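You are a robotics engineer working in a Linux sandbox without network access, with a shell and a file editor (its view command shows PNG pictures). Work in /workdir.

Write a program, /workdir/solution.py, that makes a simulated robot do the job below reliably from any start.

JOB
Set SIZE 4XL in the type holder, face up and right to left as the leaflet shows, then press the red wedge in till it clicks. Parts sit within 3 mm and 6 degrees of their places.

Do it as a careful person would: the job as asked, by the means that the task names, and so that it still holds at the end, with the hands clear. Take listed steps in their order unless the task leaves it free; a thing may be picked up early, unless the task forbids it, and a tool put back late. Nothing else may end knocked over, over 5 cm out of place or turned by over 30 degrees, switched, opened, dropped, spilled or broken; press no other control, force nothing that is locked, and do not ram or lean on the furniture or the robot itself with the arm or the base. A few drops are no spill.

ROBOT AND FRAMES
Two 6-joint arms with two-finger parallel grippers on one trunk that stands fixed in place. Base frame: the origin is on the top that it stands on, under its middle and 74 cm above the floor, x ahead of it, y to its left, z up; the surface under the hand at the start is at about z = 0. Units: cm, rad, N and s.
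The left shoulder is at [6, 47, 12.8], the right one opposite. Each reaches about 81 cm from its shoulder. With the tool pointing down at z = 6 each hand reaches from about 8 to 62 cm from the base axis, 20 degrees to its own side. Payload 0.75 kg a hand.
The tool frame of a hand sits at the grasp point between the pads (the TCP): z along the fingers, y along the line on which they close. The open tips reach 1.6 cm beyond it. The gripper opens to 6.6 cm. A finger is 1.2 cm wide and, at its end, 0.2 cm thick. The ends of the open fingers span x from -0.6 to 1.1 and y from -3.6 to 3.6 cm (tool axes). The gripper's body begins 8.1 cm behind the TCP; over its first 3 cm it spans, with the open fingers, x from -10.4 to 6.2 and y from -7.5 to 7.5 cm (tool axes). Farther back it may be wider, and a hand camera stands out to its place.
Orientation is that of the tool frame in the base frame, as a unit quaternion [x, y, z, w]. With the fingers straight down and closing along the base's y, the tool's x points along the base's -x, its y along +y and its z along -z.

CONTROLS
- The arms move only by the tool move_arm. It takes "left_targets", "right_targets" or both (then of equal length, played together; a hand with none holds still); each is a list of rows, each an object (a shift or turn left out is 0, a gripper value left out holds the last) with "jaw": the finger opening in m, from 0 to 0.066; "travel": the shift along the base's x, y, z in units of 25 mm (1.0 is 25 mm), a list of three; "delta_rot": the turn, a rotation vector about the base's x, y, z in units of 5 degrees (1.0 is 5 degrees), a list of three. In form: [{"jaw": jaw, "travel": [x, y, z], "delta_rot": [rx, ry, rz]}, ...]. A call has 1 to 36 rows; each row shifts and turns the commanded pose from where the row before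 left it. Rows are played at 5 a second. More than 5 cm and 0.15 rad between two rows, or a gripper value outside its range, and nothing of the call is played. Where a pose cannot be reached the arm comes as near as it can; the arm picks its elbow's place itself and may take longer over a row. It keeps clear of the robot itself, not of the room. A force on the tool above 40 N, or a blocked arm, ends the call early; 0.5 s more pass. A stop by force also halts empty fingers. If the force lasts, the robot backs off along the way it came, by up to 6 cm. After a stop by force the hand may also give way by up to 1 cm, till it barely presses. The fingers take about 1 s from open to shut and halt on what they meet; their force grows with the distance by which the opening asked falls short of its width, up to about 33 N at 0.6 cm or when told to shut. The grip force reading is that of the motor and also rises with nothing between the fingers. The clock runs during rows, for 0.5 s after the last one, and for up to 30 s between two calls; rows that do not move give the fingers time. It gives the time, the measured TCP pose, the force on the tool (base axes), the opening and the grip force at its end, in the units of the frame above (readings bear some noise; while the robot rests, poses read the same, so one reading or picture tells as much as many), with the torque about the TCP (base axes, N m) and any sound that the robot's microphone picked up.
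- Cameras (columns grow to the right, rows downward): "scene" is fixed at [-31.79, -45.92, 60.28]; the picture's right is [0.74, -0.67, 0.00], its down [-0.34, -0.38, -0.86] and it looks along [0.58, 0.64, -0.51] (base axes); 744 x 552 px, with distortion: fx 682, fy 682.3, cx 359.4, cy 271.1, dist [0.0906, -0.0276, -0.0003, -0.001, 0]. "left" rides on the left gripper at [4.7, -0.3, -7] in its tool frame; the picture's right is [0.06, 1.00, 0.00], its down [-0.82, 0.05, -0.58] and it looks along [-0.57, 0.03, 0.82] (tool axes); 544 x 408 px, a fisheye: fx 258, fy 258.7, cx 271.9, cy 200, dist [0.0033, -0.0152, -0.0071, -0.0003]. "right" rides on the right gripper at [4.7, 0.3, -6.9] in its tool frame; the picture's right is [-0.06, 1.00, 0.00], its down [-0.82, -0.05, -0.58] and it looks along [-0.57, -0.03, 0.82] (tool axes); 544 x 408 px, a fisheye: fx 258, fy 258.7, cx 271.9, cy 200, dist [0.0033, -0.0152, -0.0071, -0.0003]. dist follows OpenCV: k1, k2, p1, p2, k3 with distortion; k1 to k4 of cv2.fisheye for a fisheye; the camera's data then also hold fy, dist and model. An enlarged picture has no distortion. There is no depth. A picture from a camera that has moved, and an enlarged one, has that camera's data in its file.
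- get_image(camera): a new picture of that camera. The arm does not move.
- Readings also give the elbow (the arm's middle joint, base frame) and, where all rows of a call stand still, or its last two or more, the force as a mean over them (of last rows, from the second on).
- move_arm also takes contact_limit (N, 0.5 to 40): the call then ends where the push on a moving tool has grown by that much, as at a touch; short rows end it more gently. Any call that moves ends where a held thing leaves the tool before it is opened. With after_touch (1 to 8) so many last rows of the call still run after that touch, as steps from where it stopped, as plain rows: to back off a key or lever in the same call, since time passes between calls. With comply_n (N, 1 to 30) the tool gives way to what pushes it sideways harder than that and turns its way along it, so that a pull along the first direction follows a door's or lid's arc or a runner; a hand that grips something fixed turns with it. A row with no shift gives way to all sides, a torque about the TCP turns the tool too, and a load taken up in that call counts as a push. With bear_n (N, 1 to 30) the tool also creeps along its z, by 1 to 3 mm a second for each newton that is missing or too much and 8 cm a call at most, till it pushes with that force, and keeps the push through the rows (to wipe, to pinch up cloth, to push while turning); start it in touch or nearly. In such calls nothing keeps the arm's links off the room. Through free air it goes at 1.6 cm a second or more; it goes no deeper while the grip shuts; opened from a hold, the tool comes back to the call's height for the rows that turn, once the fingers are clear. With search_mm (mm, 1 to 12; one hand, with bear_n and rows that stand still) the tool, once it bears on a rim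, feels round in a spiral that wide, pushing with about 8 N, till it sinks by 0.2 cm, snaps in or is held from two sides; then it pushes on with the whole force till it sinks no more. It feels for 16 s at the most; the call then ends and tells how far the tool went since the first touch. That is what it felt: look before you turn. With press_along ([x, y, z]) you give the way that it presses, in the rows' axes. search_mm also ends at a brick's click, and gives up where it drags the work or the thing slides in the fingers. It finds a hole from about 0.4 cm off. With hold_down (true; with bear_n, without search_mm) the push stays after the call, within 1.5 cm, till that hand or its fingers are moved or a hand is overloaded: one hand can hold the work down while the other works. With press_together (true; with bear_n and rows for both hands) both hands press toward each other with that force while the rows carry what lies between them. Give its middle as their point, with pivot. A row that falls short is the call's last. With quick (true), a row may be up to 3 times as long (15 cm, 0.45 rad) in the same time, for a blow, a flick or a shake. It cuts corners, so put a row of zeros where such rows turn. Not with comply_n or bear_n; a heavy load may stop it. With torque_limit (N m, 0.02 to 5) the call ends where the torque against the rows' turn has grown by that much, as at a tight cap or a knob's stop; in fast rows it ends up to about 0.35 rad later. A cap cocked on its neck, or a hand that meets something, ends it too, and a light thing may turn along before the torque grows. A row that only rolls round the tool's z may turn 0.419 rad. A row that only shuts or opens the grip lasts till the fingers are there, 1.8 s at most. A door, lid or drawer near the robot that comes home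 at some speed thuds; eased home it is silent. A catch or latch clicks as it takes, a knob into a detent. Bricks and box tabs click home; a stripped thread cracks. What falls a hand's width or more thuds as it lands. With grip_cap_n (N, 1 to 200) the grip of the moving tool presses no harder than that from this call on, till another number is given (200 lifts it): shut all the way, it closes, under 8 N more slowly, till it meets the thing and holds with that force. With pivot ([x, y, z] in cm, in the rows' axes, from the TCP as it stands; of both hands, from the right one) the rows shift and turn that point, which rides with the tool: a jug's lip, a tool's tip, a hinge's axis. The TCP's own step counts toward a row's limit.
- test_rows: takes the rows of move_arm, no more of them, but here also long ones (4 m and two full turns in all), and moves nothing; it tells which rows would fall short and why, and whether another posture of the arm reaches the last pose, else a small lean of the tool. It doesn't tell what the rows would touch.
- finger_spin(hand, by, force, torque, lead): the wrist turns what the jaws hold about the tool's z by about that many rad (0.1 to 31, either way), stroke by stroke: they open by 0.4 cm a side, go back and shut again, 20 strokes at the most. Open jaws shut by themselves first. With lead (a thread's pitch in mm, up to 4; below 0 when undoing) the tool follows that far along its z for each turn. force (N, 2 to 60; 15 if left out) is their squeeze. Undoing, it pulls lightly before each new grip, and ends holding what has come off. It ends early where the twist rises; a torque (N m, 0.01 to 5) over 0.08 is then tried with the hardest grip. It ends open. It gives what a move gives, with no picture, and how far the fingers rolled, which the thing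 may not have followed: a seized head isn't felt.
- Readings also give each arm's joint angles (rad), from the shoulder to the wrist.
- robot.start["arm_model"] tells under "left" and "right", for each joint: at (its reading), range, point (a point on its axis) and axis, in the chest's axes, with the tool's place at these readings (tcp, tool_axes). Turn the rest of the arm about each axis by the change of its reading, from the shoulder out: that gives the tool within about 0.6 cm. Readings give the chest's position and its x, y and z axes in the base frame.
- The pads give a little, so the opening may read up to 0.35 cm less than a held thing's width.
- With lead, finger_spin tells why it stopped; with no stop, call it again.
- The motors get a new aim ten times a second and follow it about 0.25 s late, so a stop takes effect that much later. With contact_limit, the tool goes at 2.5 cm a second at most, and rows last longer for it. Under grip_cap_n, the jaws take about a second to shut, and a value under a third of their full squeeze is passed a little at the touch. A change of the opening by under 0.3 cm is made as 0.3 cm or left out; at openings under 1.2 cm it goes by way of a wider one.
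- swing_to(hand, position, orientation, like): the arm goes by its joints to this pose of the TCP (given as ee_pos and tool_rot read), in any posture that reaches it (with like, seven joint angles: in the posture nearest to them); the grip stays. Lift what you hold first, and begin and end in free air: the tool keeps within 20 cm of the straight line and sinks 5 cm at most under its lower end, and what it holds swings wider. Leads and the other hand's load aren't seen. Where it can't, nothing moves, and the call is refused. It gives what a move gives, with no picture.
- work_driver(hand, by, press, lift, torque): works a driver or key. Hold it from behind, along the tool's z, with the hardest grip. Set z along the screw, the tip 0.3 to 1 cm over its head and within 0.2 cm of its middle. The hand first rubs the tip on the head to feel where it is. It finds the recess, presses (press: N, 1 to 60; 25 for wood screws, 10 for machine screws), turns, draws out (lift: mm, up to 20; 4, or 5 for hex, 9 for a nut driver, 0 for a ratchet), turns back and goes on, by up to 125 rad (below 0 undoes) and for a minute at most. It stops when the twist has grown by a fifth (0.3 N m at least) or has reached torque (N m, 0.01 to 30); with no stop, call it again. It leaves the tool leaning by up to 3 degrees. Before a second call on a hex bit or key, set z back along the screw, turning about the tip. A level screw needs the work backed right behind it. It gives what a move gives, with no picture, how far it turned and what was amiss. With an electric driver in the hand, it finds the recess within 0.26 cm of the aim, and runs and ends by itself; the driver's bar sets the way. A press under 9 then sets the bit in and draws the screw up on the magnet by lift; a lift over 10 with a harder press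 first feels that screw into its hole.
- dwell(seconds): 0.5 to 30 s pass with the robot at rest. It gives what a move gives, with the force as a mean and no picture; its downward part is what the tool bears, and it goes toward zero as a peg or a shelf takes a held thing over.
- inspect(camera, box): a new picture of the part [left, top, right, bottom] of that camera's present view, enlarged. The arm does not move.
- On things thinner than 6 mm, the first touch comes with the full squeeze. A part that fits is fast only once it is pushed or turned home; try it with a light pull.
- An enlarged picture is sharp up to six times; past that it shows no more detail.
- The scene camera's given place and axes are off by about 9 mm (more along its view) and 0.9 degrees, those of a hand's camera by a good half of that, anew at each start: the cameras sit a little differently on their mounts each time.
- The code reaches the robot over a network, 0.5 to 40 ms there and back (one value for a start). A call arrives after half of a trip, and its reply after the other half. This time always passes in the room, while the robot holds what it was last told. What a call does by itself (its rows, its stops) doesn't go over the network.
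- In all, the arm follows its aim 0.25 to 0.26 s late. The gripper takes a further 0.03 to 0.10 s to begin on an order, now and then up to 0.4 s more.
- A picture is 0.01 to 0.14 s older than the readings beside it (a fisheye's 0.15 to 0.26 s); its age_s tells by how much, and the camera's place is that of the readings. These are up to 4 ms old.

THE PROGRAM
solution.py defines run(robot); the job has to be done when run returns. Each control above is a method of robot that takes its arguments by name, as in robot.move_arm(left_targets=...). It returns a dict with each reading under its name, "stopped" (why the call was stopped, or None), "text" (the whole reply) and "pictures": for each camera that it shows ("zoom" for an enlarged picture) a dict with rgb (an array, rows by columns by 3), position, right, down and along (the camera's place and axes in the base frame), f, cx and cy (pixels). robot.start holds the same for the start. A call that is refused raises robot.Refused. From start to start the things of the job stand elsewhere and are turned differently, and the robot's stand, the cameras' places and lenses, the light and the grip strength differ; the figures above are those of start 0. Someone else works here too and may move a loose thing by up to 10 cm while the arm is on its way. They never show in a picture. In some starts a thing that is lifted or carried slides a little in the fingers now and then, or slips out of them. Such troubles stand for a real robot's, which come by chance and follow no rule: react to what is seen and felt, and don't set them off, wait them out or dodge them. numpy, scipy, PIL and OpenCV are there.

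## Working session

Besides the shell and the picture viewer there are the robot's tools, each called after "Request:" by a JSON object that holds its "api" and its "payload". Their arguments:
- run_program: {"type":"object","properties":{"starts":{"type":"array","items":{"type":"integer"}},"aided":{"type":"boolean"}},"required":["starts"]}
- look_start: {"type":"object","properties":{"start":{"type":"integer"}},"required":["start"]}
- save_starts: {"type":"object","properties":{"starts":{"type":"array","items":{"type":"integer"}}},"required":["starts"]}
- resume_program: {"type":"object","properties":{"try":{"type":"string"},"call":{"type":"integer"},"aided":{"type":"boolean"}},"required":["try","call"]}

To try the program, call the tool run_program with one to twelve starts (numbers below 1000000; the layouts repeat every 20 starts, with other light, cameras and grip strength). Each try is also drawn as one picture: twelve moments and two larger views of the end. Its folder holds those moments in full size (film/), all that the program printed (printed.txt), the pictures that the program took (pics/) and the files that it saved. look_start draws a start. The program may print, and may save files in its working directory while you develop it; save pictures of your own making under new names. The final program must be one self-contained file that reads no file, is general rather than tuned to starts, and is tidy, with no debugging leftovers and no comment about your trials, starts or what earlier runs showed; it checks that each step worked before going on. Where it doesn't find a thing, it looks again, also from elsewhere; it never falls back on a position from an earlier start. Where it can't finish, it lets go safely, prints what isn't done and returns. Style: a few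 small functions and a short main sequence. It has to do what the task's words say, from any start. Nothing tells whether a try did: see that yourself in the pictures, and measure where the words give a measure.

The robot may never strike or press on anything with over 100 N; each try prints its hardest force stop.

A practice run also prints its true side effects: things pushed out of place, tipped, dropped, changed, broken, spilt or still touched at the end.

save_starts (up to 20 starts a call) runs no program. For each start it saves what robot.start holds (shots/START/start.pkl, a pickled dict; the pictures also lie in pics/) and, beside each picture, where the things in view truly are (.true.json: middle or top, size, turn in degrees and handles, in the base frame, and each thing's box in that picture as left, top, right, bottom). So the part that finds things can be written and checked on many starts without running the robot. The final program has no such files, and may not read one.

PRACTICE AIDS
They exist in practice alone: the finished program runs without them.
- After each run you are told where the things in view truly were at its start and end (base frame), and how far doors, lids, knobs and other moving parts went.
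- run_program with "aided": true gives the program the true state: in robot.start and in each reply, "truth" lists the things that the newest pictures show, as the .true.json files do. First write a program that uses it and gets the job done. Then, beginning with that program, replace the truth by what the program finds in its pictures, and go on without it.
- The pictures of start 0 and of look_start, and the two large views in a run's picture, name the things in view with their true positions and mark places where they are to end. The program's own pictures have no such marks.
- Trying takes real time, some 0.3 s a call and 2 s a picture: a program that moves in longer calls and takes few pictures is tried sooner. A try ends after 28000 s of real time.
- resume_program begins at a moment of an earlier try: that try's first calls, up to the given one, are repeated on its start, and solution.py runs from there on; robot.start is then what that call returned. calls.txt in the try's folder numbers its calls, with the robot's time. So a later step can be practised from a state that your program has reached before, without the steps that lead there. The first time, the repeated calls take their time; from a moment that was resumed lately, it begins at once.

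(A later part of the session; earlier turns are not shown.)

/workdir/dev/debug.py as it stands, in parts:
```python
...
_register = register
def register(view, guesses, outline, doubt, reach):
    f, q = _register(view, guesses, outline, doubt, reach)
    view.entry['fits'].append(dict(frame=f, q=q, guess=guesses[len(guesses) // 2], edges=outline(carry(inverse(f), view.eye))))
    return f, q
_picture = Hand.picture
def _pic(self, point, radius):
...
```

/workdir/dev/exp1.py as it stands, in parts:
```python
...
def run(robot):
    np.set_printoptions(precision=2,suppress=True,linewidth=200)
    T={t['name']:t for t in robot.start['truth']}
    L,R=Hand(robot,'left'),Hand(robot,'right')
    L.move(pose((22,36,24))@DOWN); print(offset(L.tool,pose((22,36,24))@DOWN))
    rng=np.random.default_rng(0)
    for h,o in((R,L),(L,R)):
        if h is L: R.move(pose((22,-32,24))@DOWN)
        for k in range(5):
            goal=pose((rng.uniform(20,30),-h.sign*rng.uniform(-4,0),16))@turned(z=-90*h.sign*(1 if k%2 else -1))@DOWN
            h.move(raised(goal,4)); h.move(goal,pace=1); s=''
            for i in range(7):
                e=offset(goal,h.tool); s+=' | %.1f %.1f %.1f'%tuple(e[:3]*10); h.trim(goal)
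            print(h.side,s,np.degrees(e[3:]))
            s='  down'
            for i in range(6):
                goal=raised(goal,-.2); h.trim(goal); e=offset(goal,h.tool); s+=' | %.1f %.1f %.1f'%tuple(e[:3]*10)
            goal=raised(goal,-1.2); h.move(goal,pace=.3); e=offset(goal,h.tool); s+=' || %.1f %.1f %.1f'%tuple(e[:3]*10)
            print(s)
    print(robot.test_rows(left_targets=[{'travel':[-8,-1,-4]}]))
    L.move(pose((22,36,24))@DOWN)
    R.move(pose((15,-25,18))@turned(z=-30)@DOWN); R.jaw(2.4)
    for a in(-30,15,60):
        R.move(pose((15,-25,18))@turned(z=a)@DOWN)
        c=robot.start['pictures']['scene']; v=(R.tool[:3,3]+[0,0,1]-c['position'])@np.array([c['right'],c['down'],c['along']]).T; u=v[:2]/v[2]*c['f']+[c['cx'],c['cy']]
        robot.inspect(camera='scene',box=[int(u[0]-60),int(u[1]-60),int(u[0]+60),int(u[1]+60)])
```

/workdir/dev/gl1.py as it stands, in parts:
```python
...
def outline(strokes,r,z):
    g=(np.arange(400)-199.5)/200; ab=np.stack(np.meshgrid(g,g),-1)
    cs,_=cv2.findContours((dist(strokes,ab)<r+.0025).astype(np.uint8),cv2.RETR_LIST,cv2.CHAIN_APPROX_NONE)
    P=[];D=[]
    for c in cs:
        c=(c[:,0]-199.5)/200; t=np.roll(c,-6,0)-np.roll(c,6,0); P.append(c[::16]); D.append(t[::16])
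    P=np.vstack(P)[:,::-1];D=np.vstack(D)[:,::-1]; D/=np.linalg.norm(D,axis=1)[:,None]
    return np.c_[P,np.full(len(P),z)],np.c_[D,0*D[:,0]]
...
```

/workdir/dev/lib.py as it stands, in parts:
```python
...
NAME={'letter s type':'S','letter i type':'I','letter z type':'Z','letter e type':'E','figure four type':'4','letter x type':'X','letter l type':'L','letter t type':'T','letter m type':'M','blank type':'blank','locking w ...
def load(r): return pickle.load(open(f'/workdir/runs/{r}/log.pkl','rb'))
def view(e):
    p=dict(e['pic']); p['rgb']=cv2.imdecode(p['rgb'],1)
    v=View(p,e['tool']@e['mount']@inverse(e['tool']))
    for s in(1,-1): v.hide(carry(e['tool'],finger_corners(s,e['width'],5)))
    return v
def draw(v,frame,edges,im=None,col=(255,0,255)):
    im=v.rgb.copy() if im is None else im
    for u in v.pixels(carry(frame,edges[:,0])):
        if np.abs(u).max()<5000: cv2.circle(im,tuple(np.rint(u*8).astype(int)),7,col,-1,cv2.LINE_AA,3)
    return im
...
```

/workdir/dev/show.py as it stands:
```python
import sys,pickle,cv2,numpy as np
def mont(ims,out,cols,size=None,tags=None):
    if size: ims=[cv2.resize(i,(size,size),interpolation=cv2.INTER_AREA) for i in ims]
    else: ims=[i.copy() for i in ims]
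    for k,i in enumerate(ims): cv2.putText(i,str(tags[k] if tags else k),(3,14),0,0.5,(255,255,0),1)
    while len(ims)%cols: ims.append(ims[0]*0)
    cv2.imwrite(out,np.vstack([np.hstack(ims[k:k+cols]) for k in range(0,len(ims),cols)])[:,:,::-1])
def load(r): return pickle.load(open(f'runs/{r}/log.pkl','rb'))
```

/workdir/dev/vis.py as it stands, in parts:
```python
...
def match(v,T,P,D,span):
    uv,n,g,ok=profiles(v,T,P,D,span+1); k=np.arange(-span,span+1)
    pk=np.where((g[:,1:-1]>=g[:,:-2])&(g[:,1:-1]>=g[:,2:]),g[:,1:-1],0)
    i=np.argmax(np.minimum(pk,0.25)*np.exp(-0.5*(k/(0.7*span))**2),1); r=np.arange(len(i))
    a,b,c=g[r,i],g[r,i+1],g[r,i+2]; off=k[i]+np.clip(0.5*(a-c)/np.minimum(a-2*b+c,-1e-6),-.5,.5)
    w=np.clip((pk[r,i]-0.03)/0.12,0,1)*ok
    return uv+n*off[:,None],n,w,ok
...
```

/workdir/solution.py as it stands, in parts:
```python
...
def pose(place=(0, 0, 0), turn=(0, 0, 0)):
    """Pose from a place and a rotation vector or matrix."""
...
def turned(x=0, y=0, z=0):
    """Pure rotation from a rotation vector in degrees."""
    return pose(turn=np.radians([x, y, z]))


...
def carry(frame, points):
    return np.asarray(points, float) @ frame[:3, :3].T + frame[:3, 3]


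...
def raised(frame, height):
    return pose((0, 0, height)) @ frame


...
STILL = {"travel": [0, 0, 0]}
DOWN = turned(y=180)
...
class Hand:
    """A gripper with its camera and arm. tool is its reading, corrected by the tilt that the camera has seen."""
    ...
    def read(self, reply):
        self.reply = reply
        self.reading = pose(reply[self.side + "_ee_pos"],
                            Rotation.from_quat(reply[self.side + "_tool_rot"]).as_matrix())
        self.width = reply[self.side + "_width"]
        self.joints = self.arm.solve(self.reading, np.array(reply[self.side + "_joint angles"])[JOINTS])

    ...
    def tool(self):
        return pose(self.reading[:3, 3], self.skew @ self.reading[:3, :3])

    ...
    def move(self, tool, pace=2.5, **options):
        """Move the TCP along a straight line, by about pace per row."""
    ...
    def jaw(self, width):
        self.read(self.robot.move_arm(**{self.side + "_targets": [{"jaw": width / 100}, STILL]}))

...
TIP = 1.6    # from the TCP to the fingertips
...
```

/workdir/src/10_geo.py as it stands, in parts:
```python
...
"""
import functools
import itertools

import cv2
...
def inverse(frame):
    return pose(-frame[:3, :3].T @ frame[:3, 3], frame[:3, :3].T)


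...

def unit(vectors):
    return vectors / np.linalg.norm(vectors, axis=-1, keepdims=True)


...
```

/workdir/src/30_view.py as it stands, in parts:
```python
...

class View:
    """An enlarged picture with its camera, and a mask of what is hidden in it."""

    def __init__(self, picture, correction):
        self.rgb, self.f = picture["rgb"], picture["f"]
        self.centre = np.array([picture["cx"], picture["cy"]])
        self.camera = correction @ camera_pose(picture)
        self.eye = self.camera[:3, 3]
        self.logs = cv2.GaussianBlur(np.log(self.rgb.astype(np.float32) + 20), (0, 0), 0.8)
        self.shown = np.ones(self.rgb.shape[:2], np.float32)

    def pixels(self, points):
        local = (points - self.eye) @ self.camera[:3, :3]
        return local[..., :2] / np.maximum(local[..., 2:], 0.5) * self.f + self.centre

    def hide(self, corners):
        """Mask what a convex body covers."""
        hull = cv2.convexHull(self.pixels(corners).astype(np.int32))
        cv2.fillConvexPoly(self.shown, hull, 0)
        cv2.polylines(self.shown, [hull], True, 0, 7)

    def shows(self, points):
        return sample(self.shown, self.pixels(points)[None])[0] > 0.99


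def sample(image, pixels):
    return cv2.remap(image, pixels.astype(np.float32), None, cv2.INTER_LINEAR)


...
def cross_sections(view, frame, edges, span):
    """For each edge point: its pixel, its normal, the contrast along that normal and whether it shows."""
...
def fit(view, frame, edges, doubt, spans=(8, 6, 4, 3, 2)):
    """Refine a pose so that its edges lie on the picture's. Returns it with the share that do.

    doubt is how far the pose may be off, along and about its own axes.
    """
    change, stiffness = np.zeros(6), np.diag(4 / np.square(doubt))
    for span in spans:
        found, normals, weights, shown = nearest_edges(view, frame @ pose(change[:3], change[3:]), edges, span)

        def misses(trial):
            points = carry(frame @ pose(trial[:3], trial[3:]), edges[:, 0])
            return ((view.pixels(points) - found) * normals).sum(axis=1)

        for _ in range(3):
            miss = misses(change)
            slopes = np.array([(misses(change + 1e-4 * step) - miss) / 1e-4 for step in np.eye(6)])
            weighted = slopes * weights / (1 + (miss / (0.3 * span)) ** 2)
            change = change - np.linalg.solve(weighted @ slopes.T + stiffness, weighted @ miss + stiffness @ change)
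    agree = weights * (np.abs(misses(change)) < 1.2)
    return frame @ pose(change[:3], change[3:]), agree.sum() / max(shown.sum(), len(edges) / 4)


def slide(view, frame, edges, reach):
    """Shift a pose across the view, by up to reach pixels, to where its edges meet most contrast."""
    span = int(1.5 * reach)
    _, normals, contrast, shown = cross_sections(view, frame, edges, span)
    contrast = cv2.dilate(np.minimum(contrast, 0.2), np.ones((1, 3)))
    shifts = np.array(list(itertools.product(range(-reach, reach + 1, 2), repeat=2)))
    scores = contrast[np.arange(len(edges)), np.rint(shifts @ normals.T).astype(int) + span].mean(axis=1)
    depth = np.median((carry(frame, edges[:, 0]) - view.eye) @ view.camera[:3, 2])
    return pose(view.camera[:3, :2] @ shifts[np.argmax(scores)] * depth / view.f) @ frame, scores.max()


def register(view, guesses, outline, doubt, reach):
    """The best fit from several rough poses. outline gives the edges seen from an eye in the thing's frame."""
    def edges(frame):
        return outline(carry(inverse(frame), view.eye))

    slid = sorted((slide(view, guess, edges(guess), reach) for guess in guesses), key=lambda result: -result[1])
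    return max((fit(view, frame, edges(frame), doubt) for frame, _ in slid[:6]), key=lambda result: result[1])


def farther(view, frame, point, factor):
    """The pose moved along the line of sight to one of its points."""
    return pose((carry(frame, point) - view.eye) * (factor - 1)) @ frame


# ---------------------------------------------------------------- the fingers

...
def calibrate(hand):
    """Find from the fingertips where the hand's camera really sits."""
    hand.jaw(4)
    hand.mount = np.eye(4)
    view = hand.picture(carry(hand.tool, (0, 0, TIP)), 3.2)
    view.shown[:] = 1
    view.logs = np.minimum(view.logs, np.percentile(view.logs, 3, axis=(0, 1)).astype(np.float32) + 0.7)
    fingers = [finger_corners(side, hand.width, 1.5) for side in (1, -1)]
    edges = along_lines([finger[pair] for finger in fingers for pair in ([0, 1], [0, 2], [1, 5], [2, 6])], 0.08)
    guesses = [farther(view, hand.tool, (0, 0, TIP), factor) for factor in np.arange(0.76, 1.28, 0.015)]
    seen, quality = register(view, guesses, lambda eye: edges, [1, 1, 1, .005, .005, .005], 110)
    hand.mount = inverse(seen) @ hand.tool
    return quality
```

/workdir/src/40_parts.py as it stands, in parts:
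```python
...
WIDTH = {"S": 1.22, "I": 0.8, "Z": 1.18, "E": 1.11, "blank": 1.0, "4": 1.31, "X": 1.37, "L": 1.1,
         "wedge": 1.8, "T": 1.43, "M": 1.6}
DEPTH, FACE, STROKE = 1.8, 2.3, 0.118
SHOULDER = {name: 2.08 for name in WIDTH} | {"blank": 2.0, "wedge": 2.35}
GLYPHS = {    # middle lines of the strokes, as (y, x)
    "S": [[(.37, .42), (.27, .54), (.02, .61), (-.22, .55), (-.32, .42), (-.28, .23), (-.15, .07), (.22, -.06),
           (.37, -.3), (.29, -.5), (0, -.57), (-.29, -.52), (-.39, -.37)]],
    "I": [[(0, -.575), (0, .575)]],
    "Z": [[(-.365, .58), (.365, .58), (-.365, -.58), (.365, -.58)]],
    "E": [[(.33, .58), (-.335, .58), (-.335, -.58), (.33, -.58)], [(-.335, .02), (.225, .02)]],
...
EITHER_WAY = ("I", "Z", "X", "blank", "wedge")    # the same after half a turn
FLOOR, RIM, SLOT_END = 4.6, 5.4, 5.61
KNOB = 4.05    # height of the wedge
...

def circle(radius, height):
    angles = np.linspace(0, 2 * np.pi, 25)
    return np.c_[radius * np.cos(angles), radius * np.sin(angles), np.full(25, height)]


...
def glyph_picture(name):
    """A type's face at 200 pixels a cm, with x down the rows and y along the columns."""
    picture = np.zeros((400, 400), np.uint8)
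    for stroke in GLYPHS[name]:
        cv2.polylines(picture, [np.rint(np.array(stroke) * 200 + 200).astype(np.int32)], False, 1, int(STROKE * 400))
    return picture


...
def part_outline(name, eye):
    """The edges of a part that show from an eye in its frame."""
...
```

View /workdir/dev/a.png

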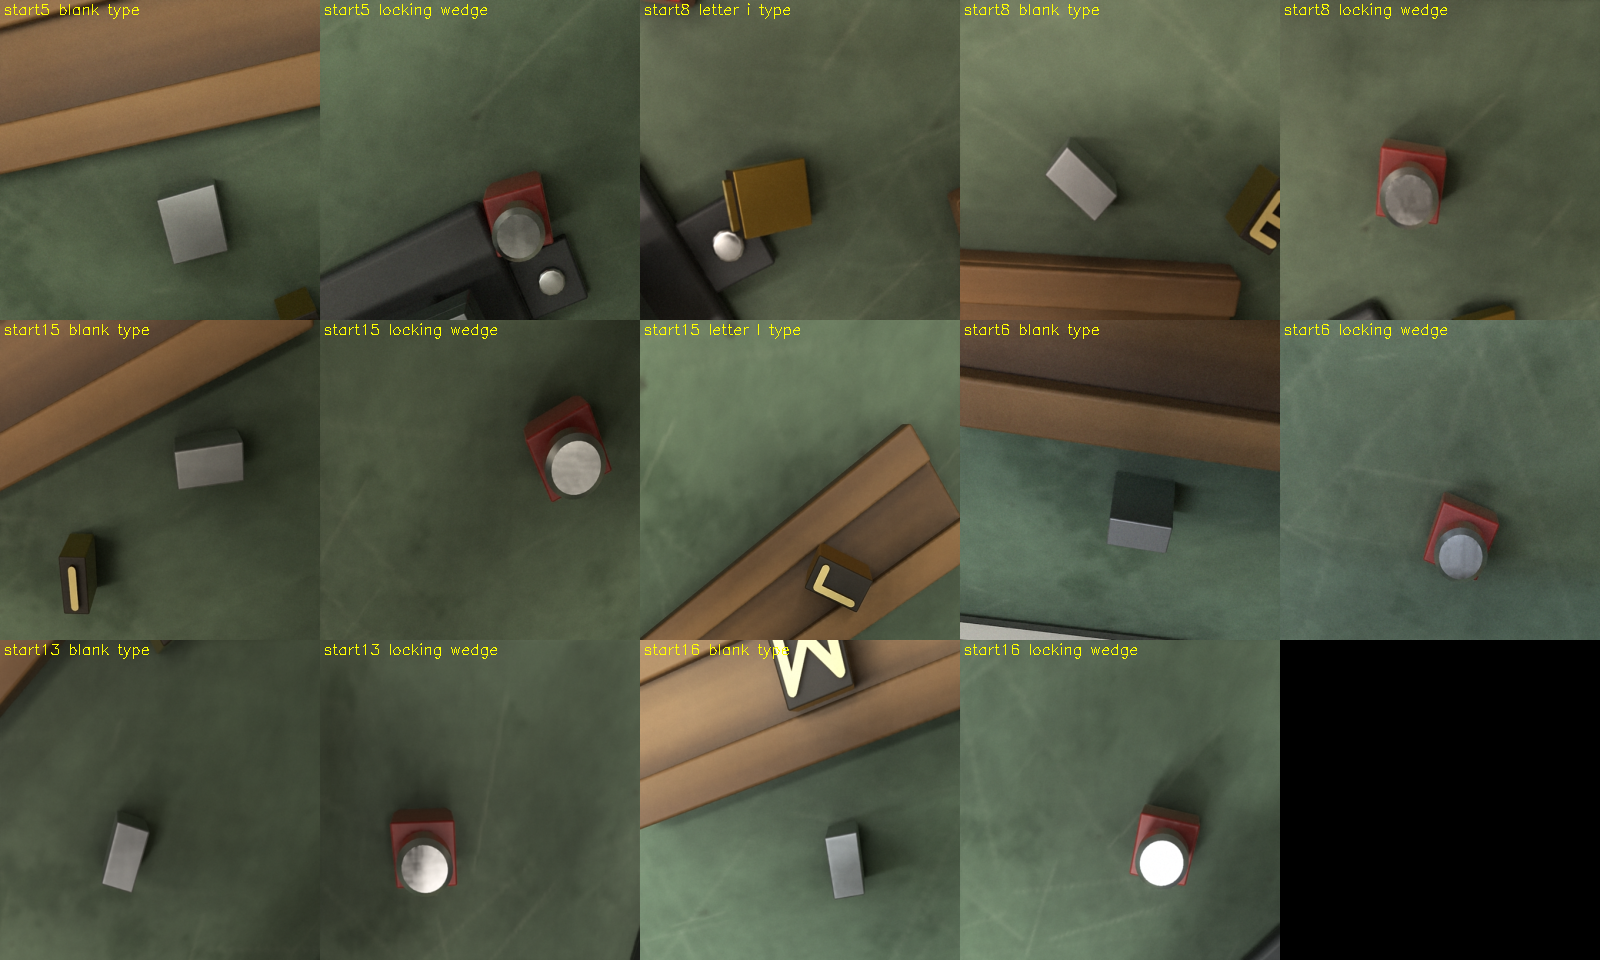

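```bash
cd /workdir; cat > dev/exp7.py <<'E'

def run(robot):
    L, R = Hand(robot, 'left'), Hand(robot, 'right')
    L.move(pose((22, 33, 24)) @ DOWN); h = R; h.move(pose((22, -24, 20)) @ DOWN); h.jaw(2)
    print(robot.start['arm_model']['right']['range'])
    for flip, leans in ((1, (0, 45, 55, 65)), (-1, (0, 35, 45, 55))):
        for lean in leans:
            t = pose((24, -23, 0)) @ turned(x=lean) @ turned(z=90 * flip) @ DOWN @ pose((0, 0, -TIP))
            try:
                h.move(raised(t, 14)); h.move(raised(t, 7))
            except Trouble: print('no', flip, lean); continue
            c = h.reply['clock']
            h.read(robot.move_arm(right_targets=[STILL] * 30, bear_n=3, press_along=[0, 0, -1]))
            print(flip, lean, carry(h.tool, (0, 0, TIP)), np.degrees(np.arccos(-h.tool[2, 2])).round(1), h.reply['right_force'], round(h.reply['clock'] - c, 1), h.reply['stopped'])
            if lean == 0 and flip == 1: print(h.reply['text'][:600])
            if lean > 40:
                p = robot.inspect(camera='scene', box=[500, 330, 744, 552])
            h.play[:] = 0
            h.move(raised(t, 14))
E
cat src/[1-5]*.py dev/exp7.py dev/debug.py > solution.py
```

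```text
(no output)
```

Request:
{"api": "run_program", "payload": {"starts": [0]}}

```text
start 0: the program ran to its end; ended at 133 s after 41 calls; force stops 0; side effects: none; picture: runs/015_start0/film.png
truly, at the start (base frame, cm): letter s type middle [33.0, -24.3, 1.2], turned -104.0 degrees; letter i type middle [42.0, 26.6, 1.2], turned -101.0 degrees; letter z type middle [18.9, -9.3, 1.2], turned 29.0 degrees; letter e type middle [39.5, 36.1, 1.2], turned 9.0 degrees; blank type middle [39.4, 30.0, 1.0], turned 103.0 degrees; figure four type middle [37.5, -11.5, 1.2], turned 95.0 degrees; letter x type middle [17.9, 35.4, 2.4], turned -108.0 degrees; letter l type middle [28.7, -14.0, 1.2], turned -75.0 degrees; locking wedge middle [15.7, 9.7, 2.0], turned -42.0 degrees; letter t type middle [32.5, -8.3, 2.4], turned -90.0 degrees; type stick middle [32.5, -12.5, 0.9], turned -90.0 degrees; type stick middle [23.0, -12.5, 0.9], turned -90.0 degrees; type stick middle [32.5, 30.5, 0.9], turned -90.0 degrees; sample label middle [39.0, 9.0, 0.1], turned -87.0 degrees; letter m type middle [16.6, 31.4, 2.4], turned -108.0 degrees; type stick middle [16.6, 31.4, 0.9], turned -108.0 degrees
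truly, at the end (base frame, cm): letter s type middle [33.0, -24.3, 1.2], turned -104.0 degrees; letter i type middle [42.0, 26.6, 1.2], turned -101.0 degrees; letter z type middle [18.9, -9.3, 1.2], turned 29.0 degrees; letter e type middle [39.5, 36.1, 1.2], turned 9.0 degrees; blank type middle [39.4, 30.0, 1.0], turned 103.0 degrees; figure four type middle [37.5, -11.5, 1.2], turned 95.0 degrees; letter x type middle [17.9, 35.4, 2.4], turned -108.0 degrees; letter l type middle [28.7, -14.0, 1.2], turned -75.0 degrees; locking wedge middle [15.7, 9.7, 2.0], turned -42.0 degrees; type stick middle [23.0, -12.5, 0.9], turned -90.0 degrees; type stick middle [32.5, -12.5, 0.9], turned -90.0 degrees; letter t type middle [32.5, -8.3, 2.4], turned -90.0 degrees; letter m type middle [16.6, 31.4, 2.4], turned -108.0 degrees; press ram middle [32.0, -44.8, 5.8], turned -90.0 degrees; type stick middle [16.6, 31.4, 0.9], turned -108.0 degrees; parts block middle [32.0, -44.8, 1.8], turned -90.0 degrees
[[-3.05433, 3.05433], [-1.81514, 1.22173], [0.0, 0.0], [0.03491, 3.10669], [-3.05433, 3.05433], [-1.8326, 2.19911], [-3.05433, 3.05433]]
1 0 [ 23.84 -23.14   3.47] 0.2 [0.2, 1.3, 2.1] 6.5 None
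clock: 18.1
left_ee_pos: [21.71, 33.27, 24.32]
left_tool_rot: [0.0, 1.0, -0.004, 0.003]
left_force: [0.8, -1.5, 0.7]
left_mean force: [1.39, -0.94, 0.45]
left_wrist_torque: [-0.03, -0.02, 0.01]
left_width: 6.59
left_gripper_force: 0.0
left_joint angles: [0.717, -0.503, 0.0, 1.995, 0.002, 1.641, 0.717]
left_elbow: [-0.9, 53.11, 42.01]
right_ee_pos: [23.84, -23.14, 5.07]
right_tool_rot: [0.708, -0.706, -0.001, 0.001]
right_force: [0.2, 1.3, 2.1]
right_mean force: [0.51, 0.53, 2.12]
right_wrist_torque: [-0.09, 0.05, -0.05]
right_width: 2.02
right_gripper_force: 0.0
right_joint angles: [0.927, -0.
1 45 [ 24.   -22.89   3.25] 45.0 [1.5, 0.0, 3.1] 6.5 None
1 55 [ 24.05 -23.09   3.35] 55.2 [0.8, -0.5, 3.4] 6.5 None
1 65 [ 23.97 -23.06   3.15] 64.8 [0.2, 0.4, 1.9] 6.5 None
-1 0 [ 23.74 -23.07   3.23] 0.5 [0.1, -0.6, 1.6] 6.5 None
-1 35 [ 23.81 -23.07   3.29] 34.6 [0.0, 1.1, 1.8] 6.5 None
-1 45 [ 23.92 -22.95   3.23] 44.8 [0.6, 0.4, 2.9] 6.5 None
-1 55 [ 24.05 -22.98   3.45] 54.9 [0.8, 0.0, 2.1] 6.5 None
```

```bash
cd /workdir; python - <<'E'
s=open('dev/exp7.py').read()
s=s.replace("            h.read(robot.move_arm(right_targets=[STILL] * 30, bear_n=3, press_along=[0, 0, -1]))\n","""            zs = []
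            for k in range(5):
                h.read(robot.move_arm(right_targets=[STILL] * 20, bear_n=3, press_along=[0, 0, -1])); zs.append(carry(h.tool, (0, 0, TIP))[2])
                if k and zs[-2] - zs[-1] < .3: break
            print(np.array(zs), end=' ')
""").replace("            if lean == 0 and flip == 1: print(h.reply['text'][:600])\n","").replace("    print(robot.start['arm_model']['right']['range'])\n","").replace("raised(t, 7)","raised(t, 6)")
open('dev/exp7.py','w').write(s)
E
cat src/[1-5]*.py dev/exp7.py dev/debug.py > solution.py
```

```text
(no output)
```

Request:
{"api": "run_program", "payload": {"starts": [0]}}

```text
start 0: the program ran to its end; ended at 218 s after 62 calls; force stops 0; side effects: none; picture: runs/016_start0/film.png
truly, at the start (base frame, cm): letter s type middle [33.0, -24.3, 1.2], turned -104.0 degrees; letter i type middle [42.0, 26.6, 1.2], turned -101.0 degrees; letter z type middle [18.9, -9.3, 1.2], turned 29.0 degrees; letter e type middle [39.5, 36.1, 1.2], turned 9.0 degrees; blank type middle [39.4, 30.0, 1.0], turned 103.0 degrees; figure four type middle [37.5, -11.5, 1.2], turned 95.0 degrees; letter x type middle [17.9, 35.4, 2.4], turned -108.0 degrees; letter l type middle [28.7, -14.0, 1.2], turned -75.0 degrees; locking wedge middle [15.7, 9.7, 2.0], turned -42.0 degrees; letter t type middle [32.5, -8.3, 2.4], turned -90.0 degrees; type stick middle [32.5, -12.5, 0.9], turned -90.0 degrees; type stick middle [23.0, -12.5, 0.9], turned -90.0 degrees; type stick middle [32.5, 30.5, 0.9], turned -90.0 degrees; sample label middle [39.0, 9.0, 0.1], turned -87.0 degrees; letter m type middle [16.6, 31.4, 2.4], turned -108.0 degrees; type stick middle [16.6, 31.4, 0.9], turned -108.0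 degrees
truly, at the end (base frame, cm): letter s type middle [33.0, -24.3, 1.2], turned -104.0 degrees; letter i type middle [42.0, 26.6, 1.2], turned -101.0 degrees; letter z type middle [18.9, -9.3, 1.2], turned 29.0 degrees; letter e type middle [39.5, 36.1, 1.2], turned 9.0 degrees; blank type middle [39.4, 30.0, 1.0], turned 103.0 degrees; figure four type middle [37.5, -11.5, 1.2], turned 95.0 degrees; letter x type middle [17.9, 35.4, 2.4], turned -108.0 degrees; letter l type middle [28.7, -14.0, 1.2], turned -75.0 degrees; locking wedge middle [15.7, 9.7, 2.0], turned -42.0 degrees; type stick middle [23.0, -12.5, 0.9], turned -90.0 degrees; type stick middle [32.5, -12.5, 0.9], turned -90.0 degrees; letter t type middle [32.5, -8.3, 2.4], turned -90.0 degrees; letter m type middle [16.6, 31.4, 2.4], turned -108.0 degrees; press ram middle [32.0, -44.8, 5.8], turned -90.0 degrees; type stick middle [16.6, 31.4, 0.9], turned -108.0 degrees; parts block middle [32.0, -44.8, 1.8], turned -90.0 degrees
[3.68 1.36 0.04 0.04] 1 0 [ 23.85 -23.12   0.04] 0.1 [0.2, 0.4, 5.1] 18.1 None
[3.4  0.91 0.65] 1 45 [ 23.79 -22.97   0.65] 45.1 [-0.2, -2.2, 4.8] 13.5 None
[3.6  0.96 0.63 0.64] 1 55 [ 23.95 -23.12   0.64] 55.4 [-1.7, -5.9, 10.4] 18.1 None
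[3.42 1.31 1.39] 1 65 [ 23.72 -23.13   1.39] 64.9 [0.3, -0.3, -2.5] 13.5 None
[3.4  1.05 0.06 0.06] -1 0 [ 23.89 -23.05   0.06] 0.6 [-1.0, -0.9, 5.4] 18.1 None
[3.5  1.16 0.26 0.24] -1 35 [ 23.77 -23.09   0.24] 35.1 [-6.7, -11.2, 17.1] 18.1 None
[3.45 0.92 0.19 0.17] -1 45 [ 23.67 -22.94   0.17] 44.8 [-0.7, -2.7, 5.0] 18.1 None
[3.59 2.14 2.13] -1 55 [ 23.88 -23.09   2.13] 55.0 [2.6, 0.9, -3.8] 13.5 None
```

```bash
cd /workdir
python - <<'E'
import json,glob,pickle
for s in range(20):
    T={}
    for f in glob.glob(f'/workdir/shots/{s}/pics/*.true.json'):
        d=json.load(open(f)); d=d if isinstance(d,list) else d.get('things',d)
        for t in d: T[t['name']]=t
    l=T.get('sample label'); f=T.get('type leaflet')
    if l and f: print(s,[round(a-b,1) for a,b in zip(f['centre'],l['centre'])],f['size'],f['yaw'],end=' | ')
    o=[ (n,t['centre']) for n,t in T.items() if 'type' not in n and n not in('sample label','locking wedge')]
    if o: print(s,o)
E
```

```text
1 [16.5, 6.7, 13.2] [42.0, 19.3, 26.5] -88.0 | 4 [15.0, 2.6, 13.2] [42.0, 19.3, 26.5] -87.0 | 5 [14.3, 10.6, 13.2] [42.0, 19.3, 26.5] -92.0 | 7 [('press ram', [32.0, -44.8, 5.8]), ('pivot pin', [32.0, -49.3, 2.8]), ('lower die', [32.0, -40.3, 3.7]), ('parts block', [32.0, -44.8, 1.8]), ('thumb nut', [22.0, -50.5, 1.2]), ('edge guide', [22.2, -43.0, 1.0])]
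8 [16.9, 1.8, 13.2] [42.0, 19.3, 26.5] -94.0 | 9 [16.1, -1.5, 13.2] [42.0, 19.3, 26.5] -91.0 | 10 [15.8, -2.1, 13.2] [42.0, 19.3, 26.5] -88.0 | 13 [16.4, 7.6, 13.2] [42.0, 19.3, 26.5] -97.0 | 14 [17.3, 2.4, 13.2] [42.0, 19.3, 26.5] -94.0 | 15 [14.5, 9.2, 13.2] [42.0, 19.3, 26.5] -90.0 | 16 [14.7, -8.9, 13.2] [42.0, 19.3, 26.5] -92.0 | 17 [15.7, 7.9, 13.2] [42.0, 19.3, 26.5] -90.0 | 18 [17.5, -9.5, 13.2] [42.0, 19.3, 26.5] -89.0 | 19 [15.4, 2.2, 13.2] [42.0, 19.3, 26.5] -88.0 | 
```

```bash
cd /workdir; python - <<'E'
s=open('src/10_geo.py').read()
s=s.replace("import functools\nimport itertools\n","import collections\nimport functools\nimport itertools\n")
s=s.replace('''def unit(vectors):''','''def tilt(frame):
    """The angle between a frame's z and the vertical, in degrees."""
    return np.degrees(np.arccos(np.clip(frame[2, 2], -1, 1)))


def unit(vectors):''')
open('src/10_geo.py','w').write(s)
s=open('src/30_view.py').read()
s=s.replace('''class View:''','''Match = collections.namedtuple("Match", "frame share merit")    # share: of the edges that agree with the picture


class View:''')
s=s.replace('''    """Refine a pose so that its edges lie on the picture's. Returns it with the share that do.
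''','''    """Refine a pose so that its edges lie on the picture's.
''')
s=s.replace('''    agree = weights * (np.abs(misses(change)) < 1.2)
    return frame @ pose(change[:3], change[3:]), agree.sum() / max(shown.sum(), len(edges) / 4)
''','''    agree, count = weights @ (np.abs(misses(change)) < 1.2), max(shown.sum(), len(edges) / 4)
    return Match(frame @ pose(change[:3], change[3:]), agree / count, agree - count / 2)
''')
s=s.replace('''for frame, _ in slid[:6]), key=lambda result: result[1])''','''for frame, _ in slid[:6]), key=lambda match: match.share)''')
s=s.replace('''def register(view, guesses, outline, doubt, reach):
    """The best fit from several rough poses. outline gives the edges seen from an eye in the thing's frame."""
    def edges(frame):
        return outline(carry(inverse(frame), view.eye))

    slid = sorted((slide(view, guess, edges(guess), reach) for guess in guesses), key=lambda result: -result[1])
''','''def register(view, guesses, outline, doubt, reach):
    """The best fit from several poses that are up to reach off. outline gives the edges seen from an eye."""
    def edges(frame):
        return outline(carry(inverse(frame), view.eye))

    slid = sorted((slide(view, guess, edges(guess), reach) for guess in guesses), key=lambda result: -result[1])
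''')
a=s.index('def slide('); b=s.index('def register(')
s=s[:a]+'''def slide(view, frame, edges, reach):
    """Shift a pose across the view, by up to reach, to where its edges meet most contrast."""
    pixel = np.median((carry(frame, edges[:, 0]) - view.eye) @ view.camera[:3, 2]) / view.f
    steps = int(np.clip(reach / pixel / 2, 0, 60))
    _, normals, contrast, _ = cross_sections(view, frame, edges, 3 * steps + 1)
    contrast = cv2.dilate(np.minimum(contrast, 0.2), np.ones((1, 3)))
    shifts = 2 * (np.mgrid[-steps:steps + 1, -steps:steps + 1]).reshape(2, -1).T
    scores = contrast[np.arange(len(edges)), np.rint(shifts @ normals.T).astype(int) + 3 * steps + 1].mean(axis=1)
    return pose(view.camera[:3, :2] @ shifts[np.argmax(scores)] * pixel) @ frame, scores.max()


'''+s[b:]
a=s.index('def farther('); b=s.index('# ---------------------------------------------------------------- the fingers')
s=s[:a]+'''def in_depth(view, frame, point, reach, step):
    """Copies of a pose, moved by up to reach along the line of sight to one of its points."""
    sight, count = unit(carry(frame, point) - view.eye), int(reach / step)
    return [pose(sight * step * index) @ frame for index in range(-count, count + 1)]


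'''+s[b:]
s=s.replace('''    guesses = [farther(view, hand.tool, (0, 0, TIP), factor) for factor in np.arange(0.76, 1.28, 0.015)]
    seen, quality = register(view, guesses, lambda eye: edges, [1, 1, 1, .005, .005, .005], 110)
    hand.mount = inverse(seen) @ hand.tool
    return quality
''','''    match = register(view, in_depth(view, hand.tool, (0, 0, TIP), 2.5, 0.15), lambda eye: edges,
                     [1, 1, 1, .005, .005, .005], 1.5)
    hand.mount = inverse(match.frame) @ hand.tool
    return match.share
''')
open('src/30_view.py','w').write(s)

s=open('src/40_parts.py').read()
s=s.replace('''def circle(radius''','''def half_height(name, frame):
    """Half the height of a part's body as it stands or lies."""
    return np.abs(frame[2, :3]) @ (DEPTH, WIDTH[name], SHOULDER[name]) / 2


def middle(name):
    return np.array([0, 0, SHOULDER[name] / 2])


def twins(name, frame):
    """The other poses in which a part's body fills the same space, but which are not the same to the job."""
    turns = [turned(z=180)] * (name not in EITHER_WAY) + [turned(z=90)] * (name == "wedge")
    if name in GLYPHS and tilt(frame) > 30:
        turns += [turned(x=180), turned(y=180)]
    return [frame @ pose(middle(name)) @ turn @ pose(-middle(name)) for turn in turns]


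def circle(radius''')
s=s.replace('''FLOOR, RIM, SLOT_END''','''RESTS = [np.eye(4), turned(x=90), turned(x=-90), turned(y=90), turned(y=-90), turned(x=180)]
FLOOR, RIM, SLOT_END''')
open('src/40_parts.py','w').write(s)
E
cat > src/45_spot.py <<'E'

# ---------------------------------------------------------------- spotting things in a picture

Blob = collections.namedtuple("Blob", "frame length breadth filled")    # x runs along its length
LOOSE = (1, 1, 1, .06, .06, .1)    # how far a thing may be off a rough pose


class TopView:
    """A picture redrawn on a level plane, as greenness, warmth and brightness relative to the table."""
    SCALE = 20    # pixels a cm

    def __init__(self, view, height):
        self.view = view
        sight = view.camera[:3, 2]
        distance = (height - view.eye[2]) / min(sight[2], -0.2)
        half = int(min(distance * 400 / view.f, 18) * self.SCALE)
        self.origin = view.eye + sight * distance - np.array([half, half, 0]) / self.SCALE
        pixels = view.pixels(self.place(np.dstack(np.mgrid[:2 * half, :2 * half][::-1])))
        red, green, blue = cv2.split(cv2.GaussianBlur(view.logs, (0, 0), 0.3 * view.f / distance / self.SCALE))
        tints = np.dstack([green - (red + blue) / 2, red - blue, (red + green + blue) / 3])
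        table = tints[(tints[..., 0] > 0.1) & (tints[..., 1] < 0.45)]
        tints -= np.median(table, axis=0) if len(table) > 5000 else (0.15, 0.1, 4.6)
        self.green, self.warm, self.bright = cv2.split(sample(tints, pixels))
        self.shown = sample(view.shown, pixels) > 0.99

    def place(self, pixels):
        return self.origin + np.insert(np.array(pixels, float), 2, 0, axis=-1) / self.SCALE

    def mask(self, colour):
        if colour == "stroke":
            disc = cv2.getStructuringElement(cv2.MORPH_ELLIPSE, (13, 13))
            return (cv2.morphologyEx(self.bright, cv2.MORPH_TOPHAT, disc) > 0.4) & (self.green > -0.25)
        return {"table": (np.abs(self.green) < 0.075) & (np.abs(self.warm) < 0.3),
                "grey": (self.green < -0.08) & (self.green > -0.24) & (self.warm < 0.22) & (self.bright > -0.35),
                "red": (self.green < -0.3) & (self.warm > 0.3),
                "brass": (self.green > -0.03) & (self.warm > 0.55)}[colour]

    def blobs(self, colour):
        mask = cv2.morphologyEx((self.mask(colour) & self.shown).astype(np.uint8), cv2.MORPH_OPEN, np.ones((3, 3)))
        if colour in ("stroke", "red"):
            mask = cv2.morphologyEx(mask, cv2.MORPH_CLOSE, np.ones((3, 3) if colour == "stroke" else (25, 25)))
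        for contour in cv2.findContours(mask, cv2.RETR_LIST, cv2.CHAIN_APPROX_NONE)[0]:
            centre, size, angle = cv2.minAreaRect(contour)
            if min(size) > 1 and cv2.contourArea(contour, True) < 0:
                yield Blob(pose(self.place(centre)) @ turned(z=angle + 90 * (size[1] > size[0])),
                           (max(size) + 1) / self.SCALE, (min(size) + 1) / self.SCALE,
                           cv2.contourArea(contour) / np.prod(size))


def colour_of(name):
    return {"blank": "grey", "wedge": "red"}.get(name, "brass")


def match_glyphs(view, faces):
    """For each letter, the best score and the part's pose among rough poses of a face's middle."""
    grid = np.dstack([*(np.mgrid[:40, :40] - 19.5) / 16, np.zeros((40, 40))])
    sharpness = view.f / np.linalg.norm(faces[0][:3, 3] - view.eye) / 16
    yellow = cv2.GaussianBlur(view.rgb @ np.float32([0.5, 0.5, -0.3]), (0, 0), 0.4 * sharpness)
    patches = sample(yellow, view.pixels(np.concatenate([carry(face, grid) for face in faces])))
    for name in GLYPHS:
        margin = int(16 - 8 * WIDTH[name])
        template = cv2.resize(glyph_picture(name).astype(np.float32), (32, 32), interpolation=cv2.INTER_AREA)
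        template = cv2.GaussianBlur(template, (3, 3), 0.6)[2:-2, margin:-margin]
        scores = cv2.matchTemplate(patches[:, margin:-margin], template, cv2.TM_CCOEFF_NORMED)
        scores[np.arange(len(scores)) % 40 > 12] = 0
        _, score, _, (column, row) = cv2.minMaxLoc(scores)
        yield score, name, faces[row // 40] @ pose(((row % 40 - 6) / 16, (column - 4) / 16, -FACE))


def spot_letters(top):
    """Name and rough pose of each standing letter."""
    for blob in top.blobs("stroke"):
        if 1.0 < blob.length < 2.2:
            step = 0.07 * np.linalg.norm(blob.frame[:3, 3] - top.view.eye)
            faces = [face @ turned(z=yaw) for face in in_depth(top.view, blob.frame, (0, 0, 0), 2.5 * step, step)
                     for yaw in range(0, 360, 8)]
            score, name, frame = max(match_glyphs(top.view, faces), key=lambda result: result[0])
            if score > 0.8:
                yield name, frame


def spot_blocks(top, colour, letters):
    """Patches of a colour that have a part's size and don't belong to a standing letter."""
    faces = [top.view.pixels(carry(frame, middle(name))) for name, frame in letters]
    for blob in top.blobs(colour):
        cm = top.view.f / np.linalg.norm(blob.frame[:3, 3] - top.view.eye)
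        taken = any(np.linalg.norm(face - top.view.pixels(blob.frame[:3, 3])) < 1.3 * cm for face in faces)
        if 1.3 < blob.length < 4.2 and 0.55 < blob.breadth < 3.2 and not taken and (colour == "red" or blob.filled > .7):
            yield blob


def fit_part(view, name, guesses, reach, doubt=LOOSE):
    return register(view, guesses, functools.partial(part_outline, name), doubt, reach)


def best_twin(view, name, match, doubt=LOOSE):
    """Settle which way round a part is."""
    others = [fit_part(view, name, [twin], 0.1, doubt) for twin in twins(name, match.frame)]
    return max([match] + others, key=lambda option: option.merit)


def fit_block(view, name, blob):
    """The best match of a part, standing or toppled, to a patch of its colour."""
    matches = []
    for rest in RESTS:
        lying = pose((0, 0, -half_height(name, rest))) @ rest @ pose(-middle(name))
        guesses = [top @ turned(z=yaw) @ lying for top in in_depth(view, blob.frame, (0, 0, 0), 2.4, 0.8)
                   for yaw in range(0, 360, 10 if name == "wedge" else 90)]
        matches.append(fit_part(view, name, guesses, 0.9 if name == "wedge" else 0.4, (1, 1, 1, .15, .15, .15)))
        if name not in GLYPHS and matches[0].share > 0.85:
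            break
    return max(matches, key=lambda match: match.share)


def recognise(view, name, point):
    """The pose of a part that the picture shows near a point, or None."""
    def near(frame):
        return np.linalg.norm(view.pixels(frame[:3, 3]) - view.pixels(point)) < 300

    top = TopView(view, point[2])
    letters = list(spot_letters(top))
    matches = [fit_part(view, name, in_depth(view, frame, (0, 0, FACE), 0.5, 0.5), 0.15)
               for letter, frame in letters if letter == name]
    if not matches:
        matches = [fit_block(view, name, blob) for blob in spot_blocks(top, colour_of(name), letters) if near(blob.frame)]
    matches = [best_twin(view, name, match) for match in matches]
    return max(matches, key=lambda match: match.share, default=None)


def spot_holder(top):
    """Matches of the holder, found by the red patch at its left end."""
    for blob in top.blobs("red"):
        if 1.4 < blob.length < 3 and 0.5 < blob.breadth < 1.5:
            guesses = [patch @ turned(z=yaw + side) @ pose((0, -6.14, -RIM)) for side in (0, 180) for yaw in (-4, 0, 4)
                       for patch in in_depth(top.view, pose(-3 * unit(blob.frame[:3, 3] - top.view.eye)) @ blob.frame,
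                                             (0, 0, 0), 2.4, 0.8)]
            yield register(top.view, guesses, holder_outline, LOOSE, 0.5)
E
python - <<'E'
s=open('/workdir/dev/debug.py').read()
s=s.replace('''    f, q = _register(view, guesses, outline, doubt, reach)
''','''    m = _register(view, guesses, outline, doubt, reach); f, q = m[:2]
''').replace("    return f, q\n","    return m\n")
open('/workdir/dev/debug.py','w').write(s)
E
cat > /tmp/s.py <<'E'
exec(open('/workdir/dev/lib.py').read())
ims=[];tags=[]
for r in sys.argv[1:]:
    L=load(r); T={}
    for e in L:
        for t in e['truth'] or []: T[t['name']]=t
    H=np.array(T['sample label']['centre'])-[10.5,0,0.1]; out=[]; hs=[]; lead={}
    for i,e in enumerate(L):
        v=view(e)
        if e['tag']=='survey':
            top=TopView(v,2.3); letters=list(spot_letters(top))
            for m in spot_holder(top): hs.append((round(m.share,2),(m.frame[:3,3]-H).round(1).tolist()))
            for c in('grey','red','brass'):
                for b in spot_blocks(top,c,letters):
                    p=b.frame[:3,3]; n=min((n for n in T if n in NAME),key=lambda n:np.hypot(*(p-T[n]['centre'])[:2]))
                    if p[0]>H[0]+16: continue
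                    lead.setdefault(c,[]).append(NAME[n] if np.hypot(*(p-T[n]['centre'])[:2])<3 else tuple((p-H)[:2].round().astype(int).tolist()))
        elif e['tag'] in NAME:
            t=T[e['tag']]; n=NAME[e['tag']]; t0=time.time()
            m=recognise(v,n,np.array(t['centre'])+[0,0,1])
            if m is None: out.append(f'{n}:NONE'); continue
            dy=(np.degrees(np.arctan2(m.frame[1,0],m.frame[0,0]))-t['yaw']-90+180)%360-180
            if n in EITHER_WAY: dy=(dy+90)%180-90
            out.append(f"{n}:{m.share:.2f}/{dy:.0f}/t{tilt(m.frame):.0f}/{time.time()-t0:.0f}s")
            if n in('blank','wedge') or tilt(m.frame)>10 or m.share<.7:
                ims.append(draw(v,m.frame,part_outline(n,carry(inverse(m.frame),v.eye)))); tags.append(out[-1])
    print(r,' '.join(out)); print('  holder',hs); print('  ',lead)
mont(ims,'dev/a.png',6,270,tags)
E
export OMP_NUM_THREADS=1; time python /tmp/s.py 011_start1 012_start{5,8,15,6,13,16,18}
```

```text
011_start1 I:0.91/-0/t0/0s E:0.93/1/t0/0s blank:0.74/15/t91/1s X:0.92/1/t0/0s S:0.92/-2/t4/0s Z:0.86/-1/t4/0s 4:0.95/-1/t4/0s L:0.74/-1/t3/0s wedge:0.55/90/t178/11s
  holder [(np.float64(0.28), [28.4, 2.2, -1.3]), (np.float64(0.18), [-7.6, -1.4, -1.6]), (np.float64(0.96), [-1.8, 1.0, 0.3]), (np.float64(0.82), [-2.4, 0.8, -0.6])]
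   {'grey': ['blank', 'blank', (0, 9), (-19, 8), (1, 9), (-4, -9), (-4, -8), 'blank', 'wedge'], 'red': ['wedge', 'wedge', (-2, 8), (-1, 7)], 'brass': ['T', (6, 19)]}
012_start5 I:0.95/-1/t4/0s E:0.90/-2/t4/0s blank:0.76/-1/t96/0s X:0.84/-1/t3/0s wedge:0.69/89/t4/10s S:NONE Z:0.91/-6/t6/0s 4:0.95/-5/t3/0s L:0.97/-7/t3/0s
  holder [(np.float64(0.26), [26.2, 7.6, -1.9]), (np.float64(0.44), [23.8, -0.7, -1.5]), (np.float64(0.94), [-2.2, 0.8, -0.0]), (np.float64(0.64), [-2.6, -0.4, -1.4])]
   {'grey': ['E', 'blank', (1, 12), (-4, -11), (-5, -10), (-2, -8), 'blank', 'wedge', 'wedge', 'wedge'], 'red': ['wedge', 'wedge', (2, 6), 'wedge', 'wedge', 'wedge', (-1, 6)]}
012_start8 I:0.94/81/t81/0s E:0.91/0/t2/0s blank:0.95/-25/t87/0s X:0.89/0/t2/0s wedge:0.85/90/t2/10s S:0.87/0/t0/0s Z:0.79/-0/t4/0s 4:0.88/-1/t1/0s L:0.85/0/t1/0s
  holder [(np.float64(0.83), [-0.1, -1.8, -0.4]), (np.float64(0.22), [16.9, -1.0, -2.3])]
   {'grey': ['blank', (-25, 27), 'wedge', 'wedge', (2, 5), (-6, -52), (11, -59), (0, -9), (0, -8)], 'red': ['wedge', 'wedge', 'wedge', 'wedge', (1, 4), 'wedge'], 'brass': ['I', 'I', 'I', (4, -50), 'S', (-6, -59), 'S']}
012_start15 I:0.87/-3/t4/0s E:0.93/-2/t5/0s blank:0.81/16/t93/1s X:0.66/83/t166/1s wedge:NONE S:0.94/-5/t5/0s Z:0.89/-4/t4/0s 4:0.95/-4/t5/0s L:0.95/-5/t4/0s
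  holder [(np.float64(0.11), [-9.4, 12.3, -0.0]), (np.float64(0.97), [-0.4, 2.4, -1.2]), (np.float64(0.37), [24.2, 7.9, 0.3]), (np.float64(0.3), [25.7, 7.0, -0.5]), (np.float64(0.34), [24.1, -0.9, -2.0]), (np.float64(0.96), [-1.4, 2.1, 0.2]), (np.float64(0.23), [11.0, 9.0, 0.4]), (np.float64(0.9), [-2.2, 1.1, -0.7])]
   {'grey': ['blank', 'wedge', 'wedge', (0, 12), (2, 9), (1, 6), 'blank', (0, 12), (-3, -9), (-1, -7), (-2, 9)], 'red': [(-14, 17), (-13, 16), (2, 7), (0, 7), (-1, 10), (0, 8)], 'brass': [(2, -47)]}
012_start6 I:0.90/-2/t2/0s E:NONE blank:NONE X:0.82/-2/t2/0s wedge:0.86/88/t3/2s S:0.92/-1/t2/0s Z:NONE L:0.76/-0/t2/0s
  holder [(np.float64(0.96), [0.2, -0.1, -0.9]), (np.float64(0.35), [23.7, -2.5, -0.4]), (np.float64(0.26), [14.7, 2.8, -0.8]), (np.float64(0.91), [1.3, -1.4, -0.4])]
   {'grey': ['wedge', 'blank', (-1, 10), 'blank', (0, -11), 'wedge', 'wedge', (-35, -1)], 'red': ['wedge', (2, 5), (3, 6), 'wedge', 'wedge'], 'brass': ['I', (11, -24), 'S', (-4, 19)]}
012_start13 I:0.89/-4/t6/0s E:0.85/-2/t3/0s blank:0.84/-4/t5/0s X:0.93/-3/t5/0s wedge:0.68/-4/t4/10s S:0.88/-2/t3/0s Z:0.98/-2/t4/0s 4:0.88/-2/t3/0s L:0.93/-2/t4/0s
  holder [(np.float64(0.92), [-4.1, -1.3, 0.8]), (np.float64(0.27), [24.9, 1.8, -0.7]), (np.float64(0.37), [22.2, -6.4, -2.6]), (np.float64(0.98), [-1.2, 0.7, -0.1]), (np.float64(0.92), [-1.5, 0.2, -0.9])]
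   {'grey': [(-5, 8), (-3, 6), (-16, 0), (8, 19), (-3, 8), 'wedge', (-3, -10), (-1, -8), 'wedge'], 'red': [(-16, 2), (-3, 2), 'wedge', (-1, 8), (0, 7), 'wedge'], 'brass': [(3, -48)]}
012_start16 I:0.96/-7/t5/0s E:0.86/-8/t5/0s blank:0.81/-88/t89/0s X:0.95/-8/t6/0s wedge:0.88/82/t6/2s S:0.84/-0/t2/0s Z:0.93/-0/t2/0s 4:0.87/-1/t2/0s L:0.90/-1/t2/0s
  holder [(np.float64(0.09), [-9.4, 9.0, -1.9]), (np.float64(0.96), [1.3, 1.3, -0.7]), (np.float64(0.32), [26.5, -4.8, -0.3]), (np.float64(0.95), [1.4, 2.8, -2.6]), (np.float64(0.9), [1.2, 2.6, -2.2])]
   {'grey': [(0, 24), (2, 7), (-23, 5), 'wedge', (3, 22), (2, 11), (-1, -8), (2, -8), 'blank', 'wedge', (1, -5), 'wedge'], 'red': ['wedge', (2, 6), (1, 9), 'wedge', (2, 9), 'wedge']}
012_start18 I:0.97/-2/t1/0s E:0.93/-2/t1/0s blank:NONE X:0.93/-2/t0/0s wedge:0.78/-1/t0/10s S:0.89/-1/t1/0s Z:0.85/-1/t1/0s 4:0.95/-1/t1/0s L:0.82/-1/t1/0s
  holder [(np.float64(0.11), [-15.3, 17.3, -2.5]), (np.float64(0.95), [-0.1, -0.8, -0.7]), (np.float64(0.35), [27.8, -6.2, -0.2]), (np.float64(0.26), [29.0, -11.6, -2.5]), (np.float64(0.3), [26.5, -22.3, 1.1]), (np.float64(0.96), [0.1, 0.3, -0.2]), (np.float64(0.89), [0.3, -0.0, -0.5])]
   {'grey': ['blank', 'blank', 'wedge', 'wedge', (-1, 8), (-3, 5), (-23, 4), 'blank', (0, 9), (-1, -9), (0, -9), 'wedge', (-21, -1)], 'brass': ['I', 'E', '4'], 'red': ['wedge', 'wedge', (0, 4), (1, 8), 'wedge', (2, 7)]}
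real	1m38.868s
user	1m37.591s
sys	0m1.100s
```

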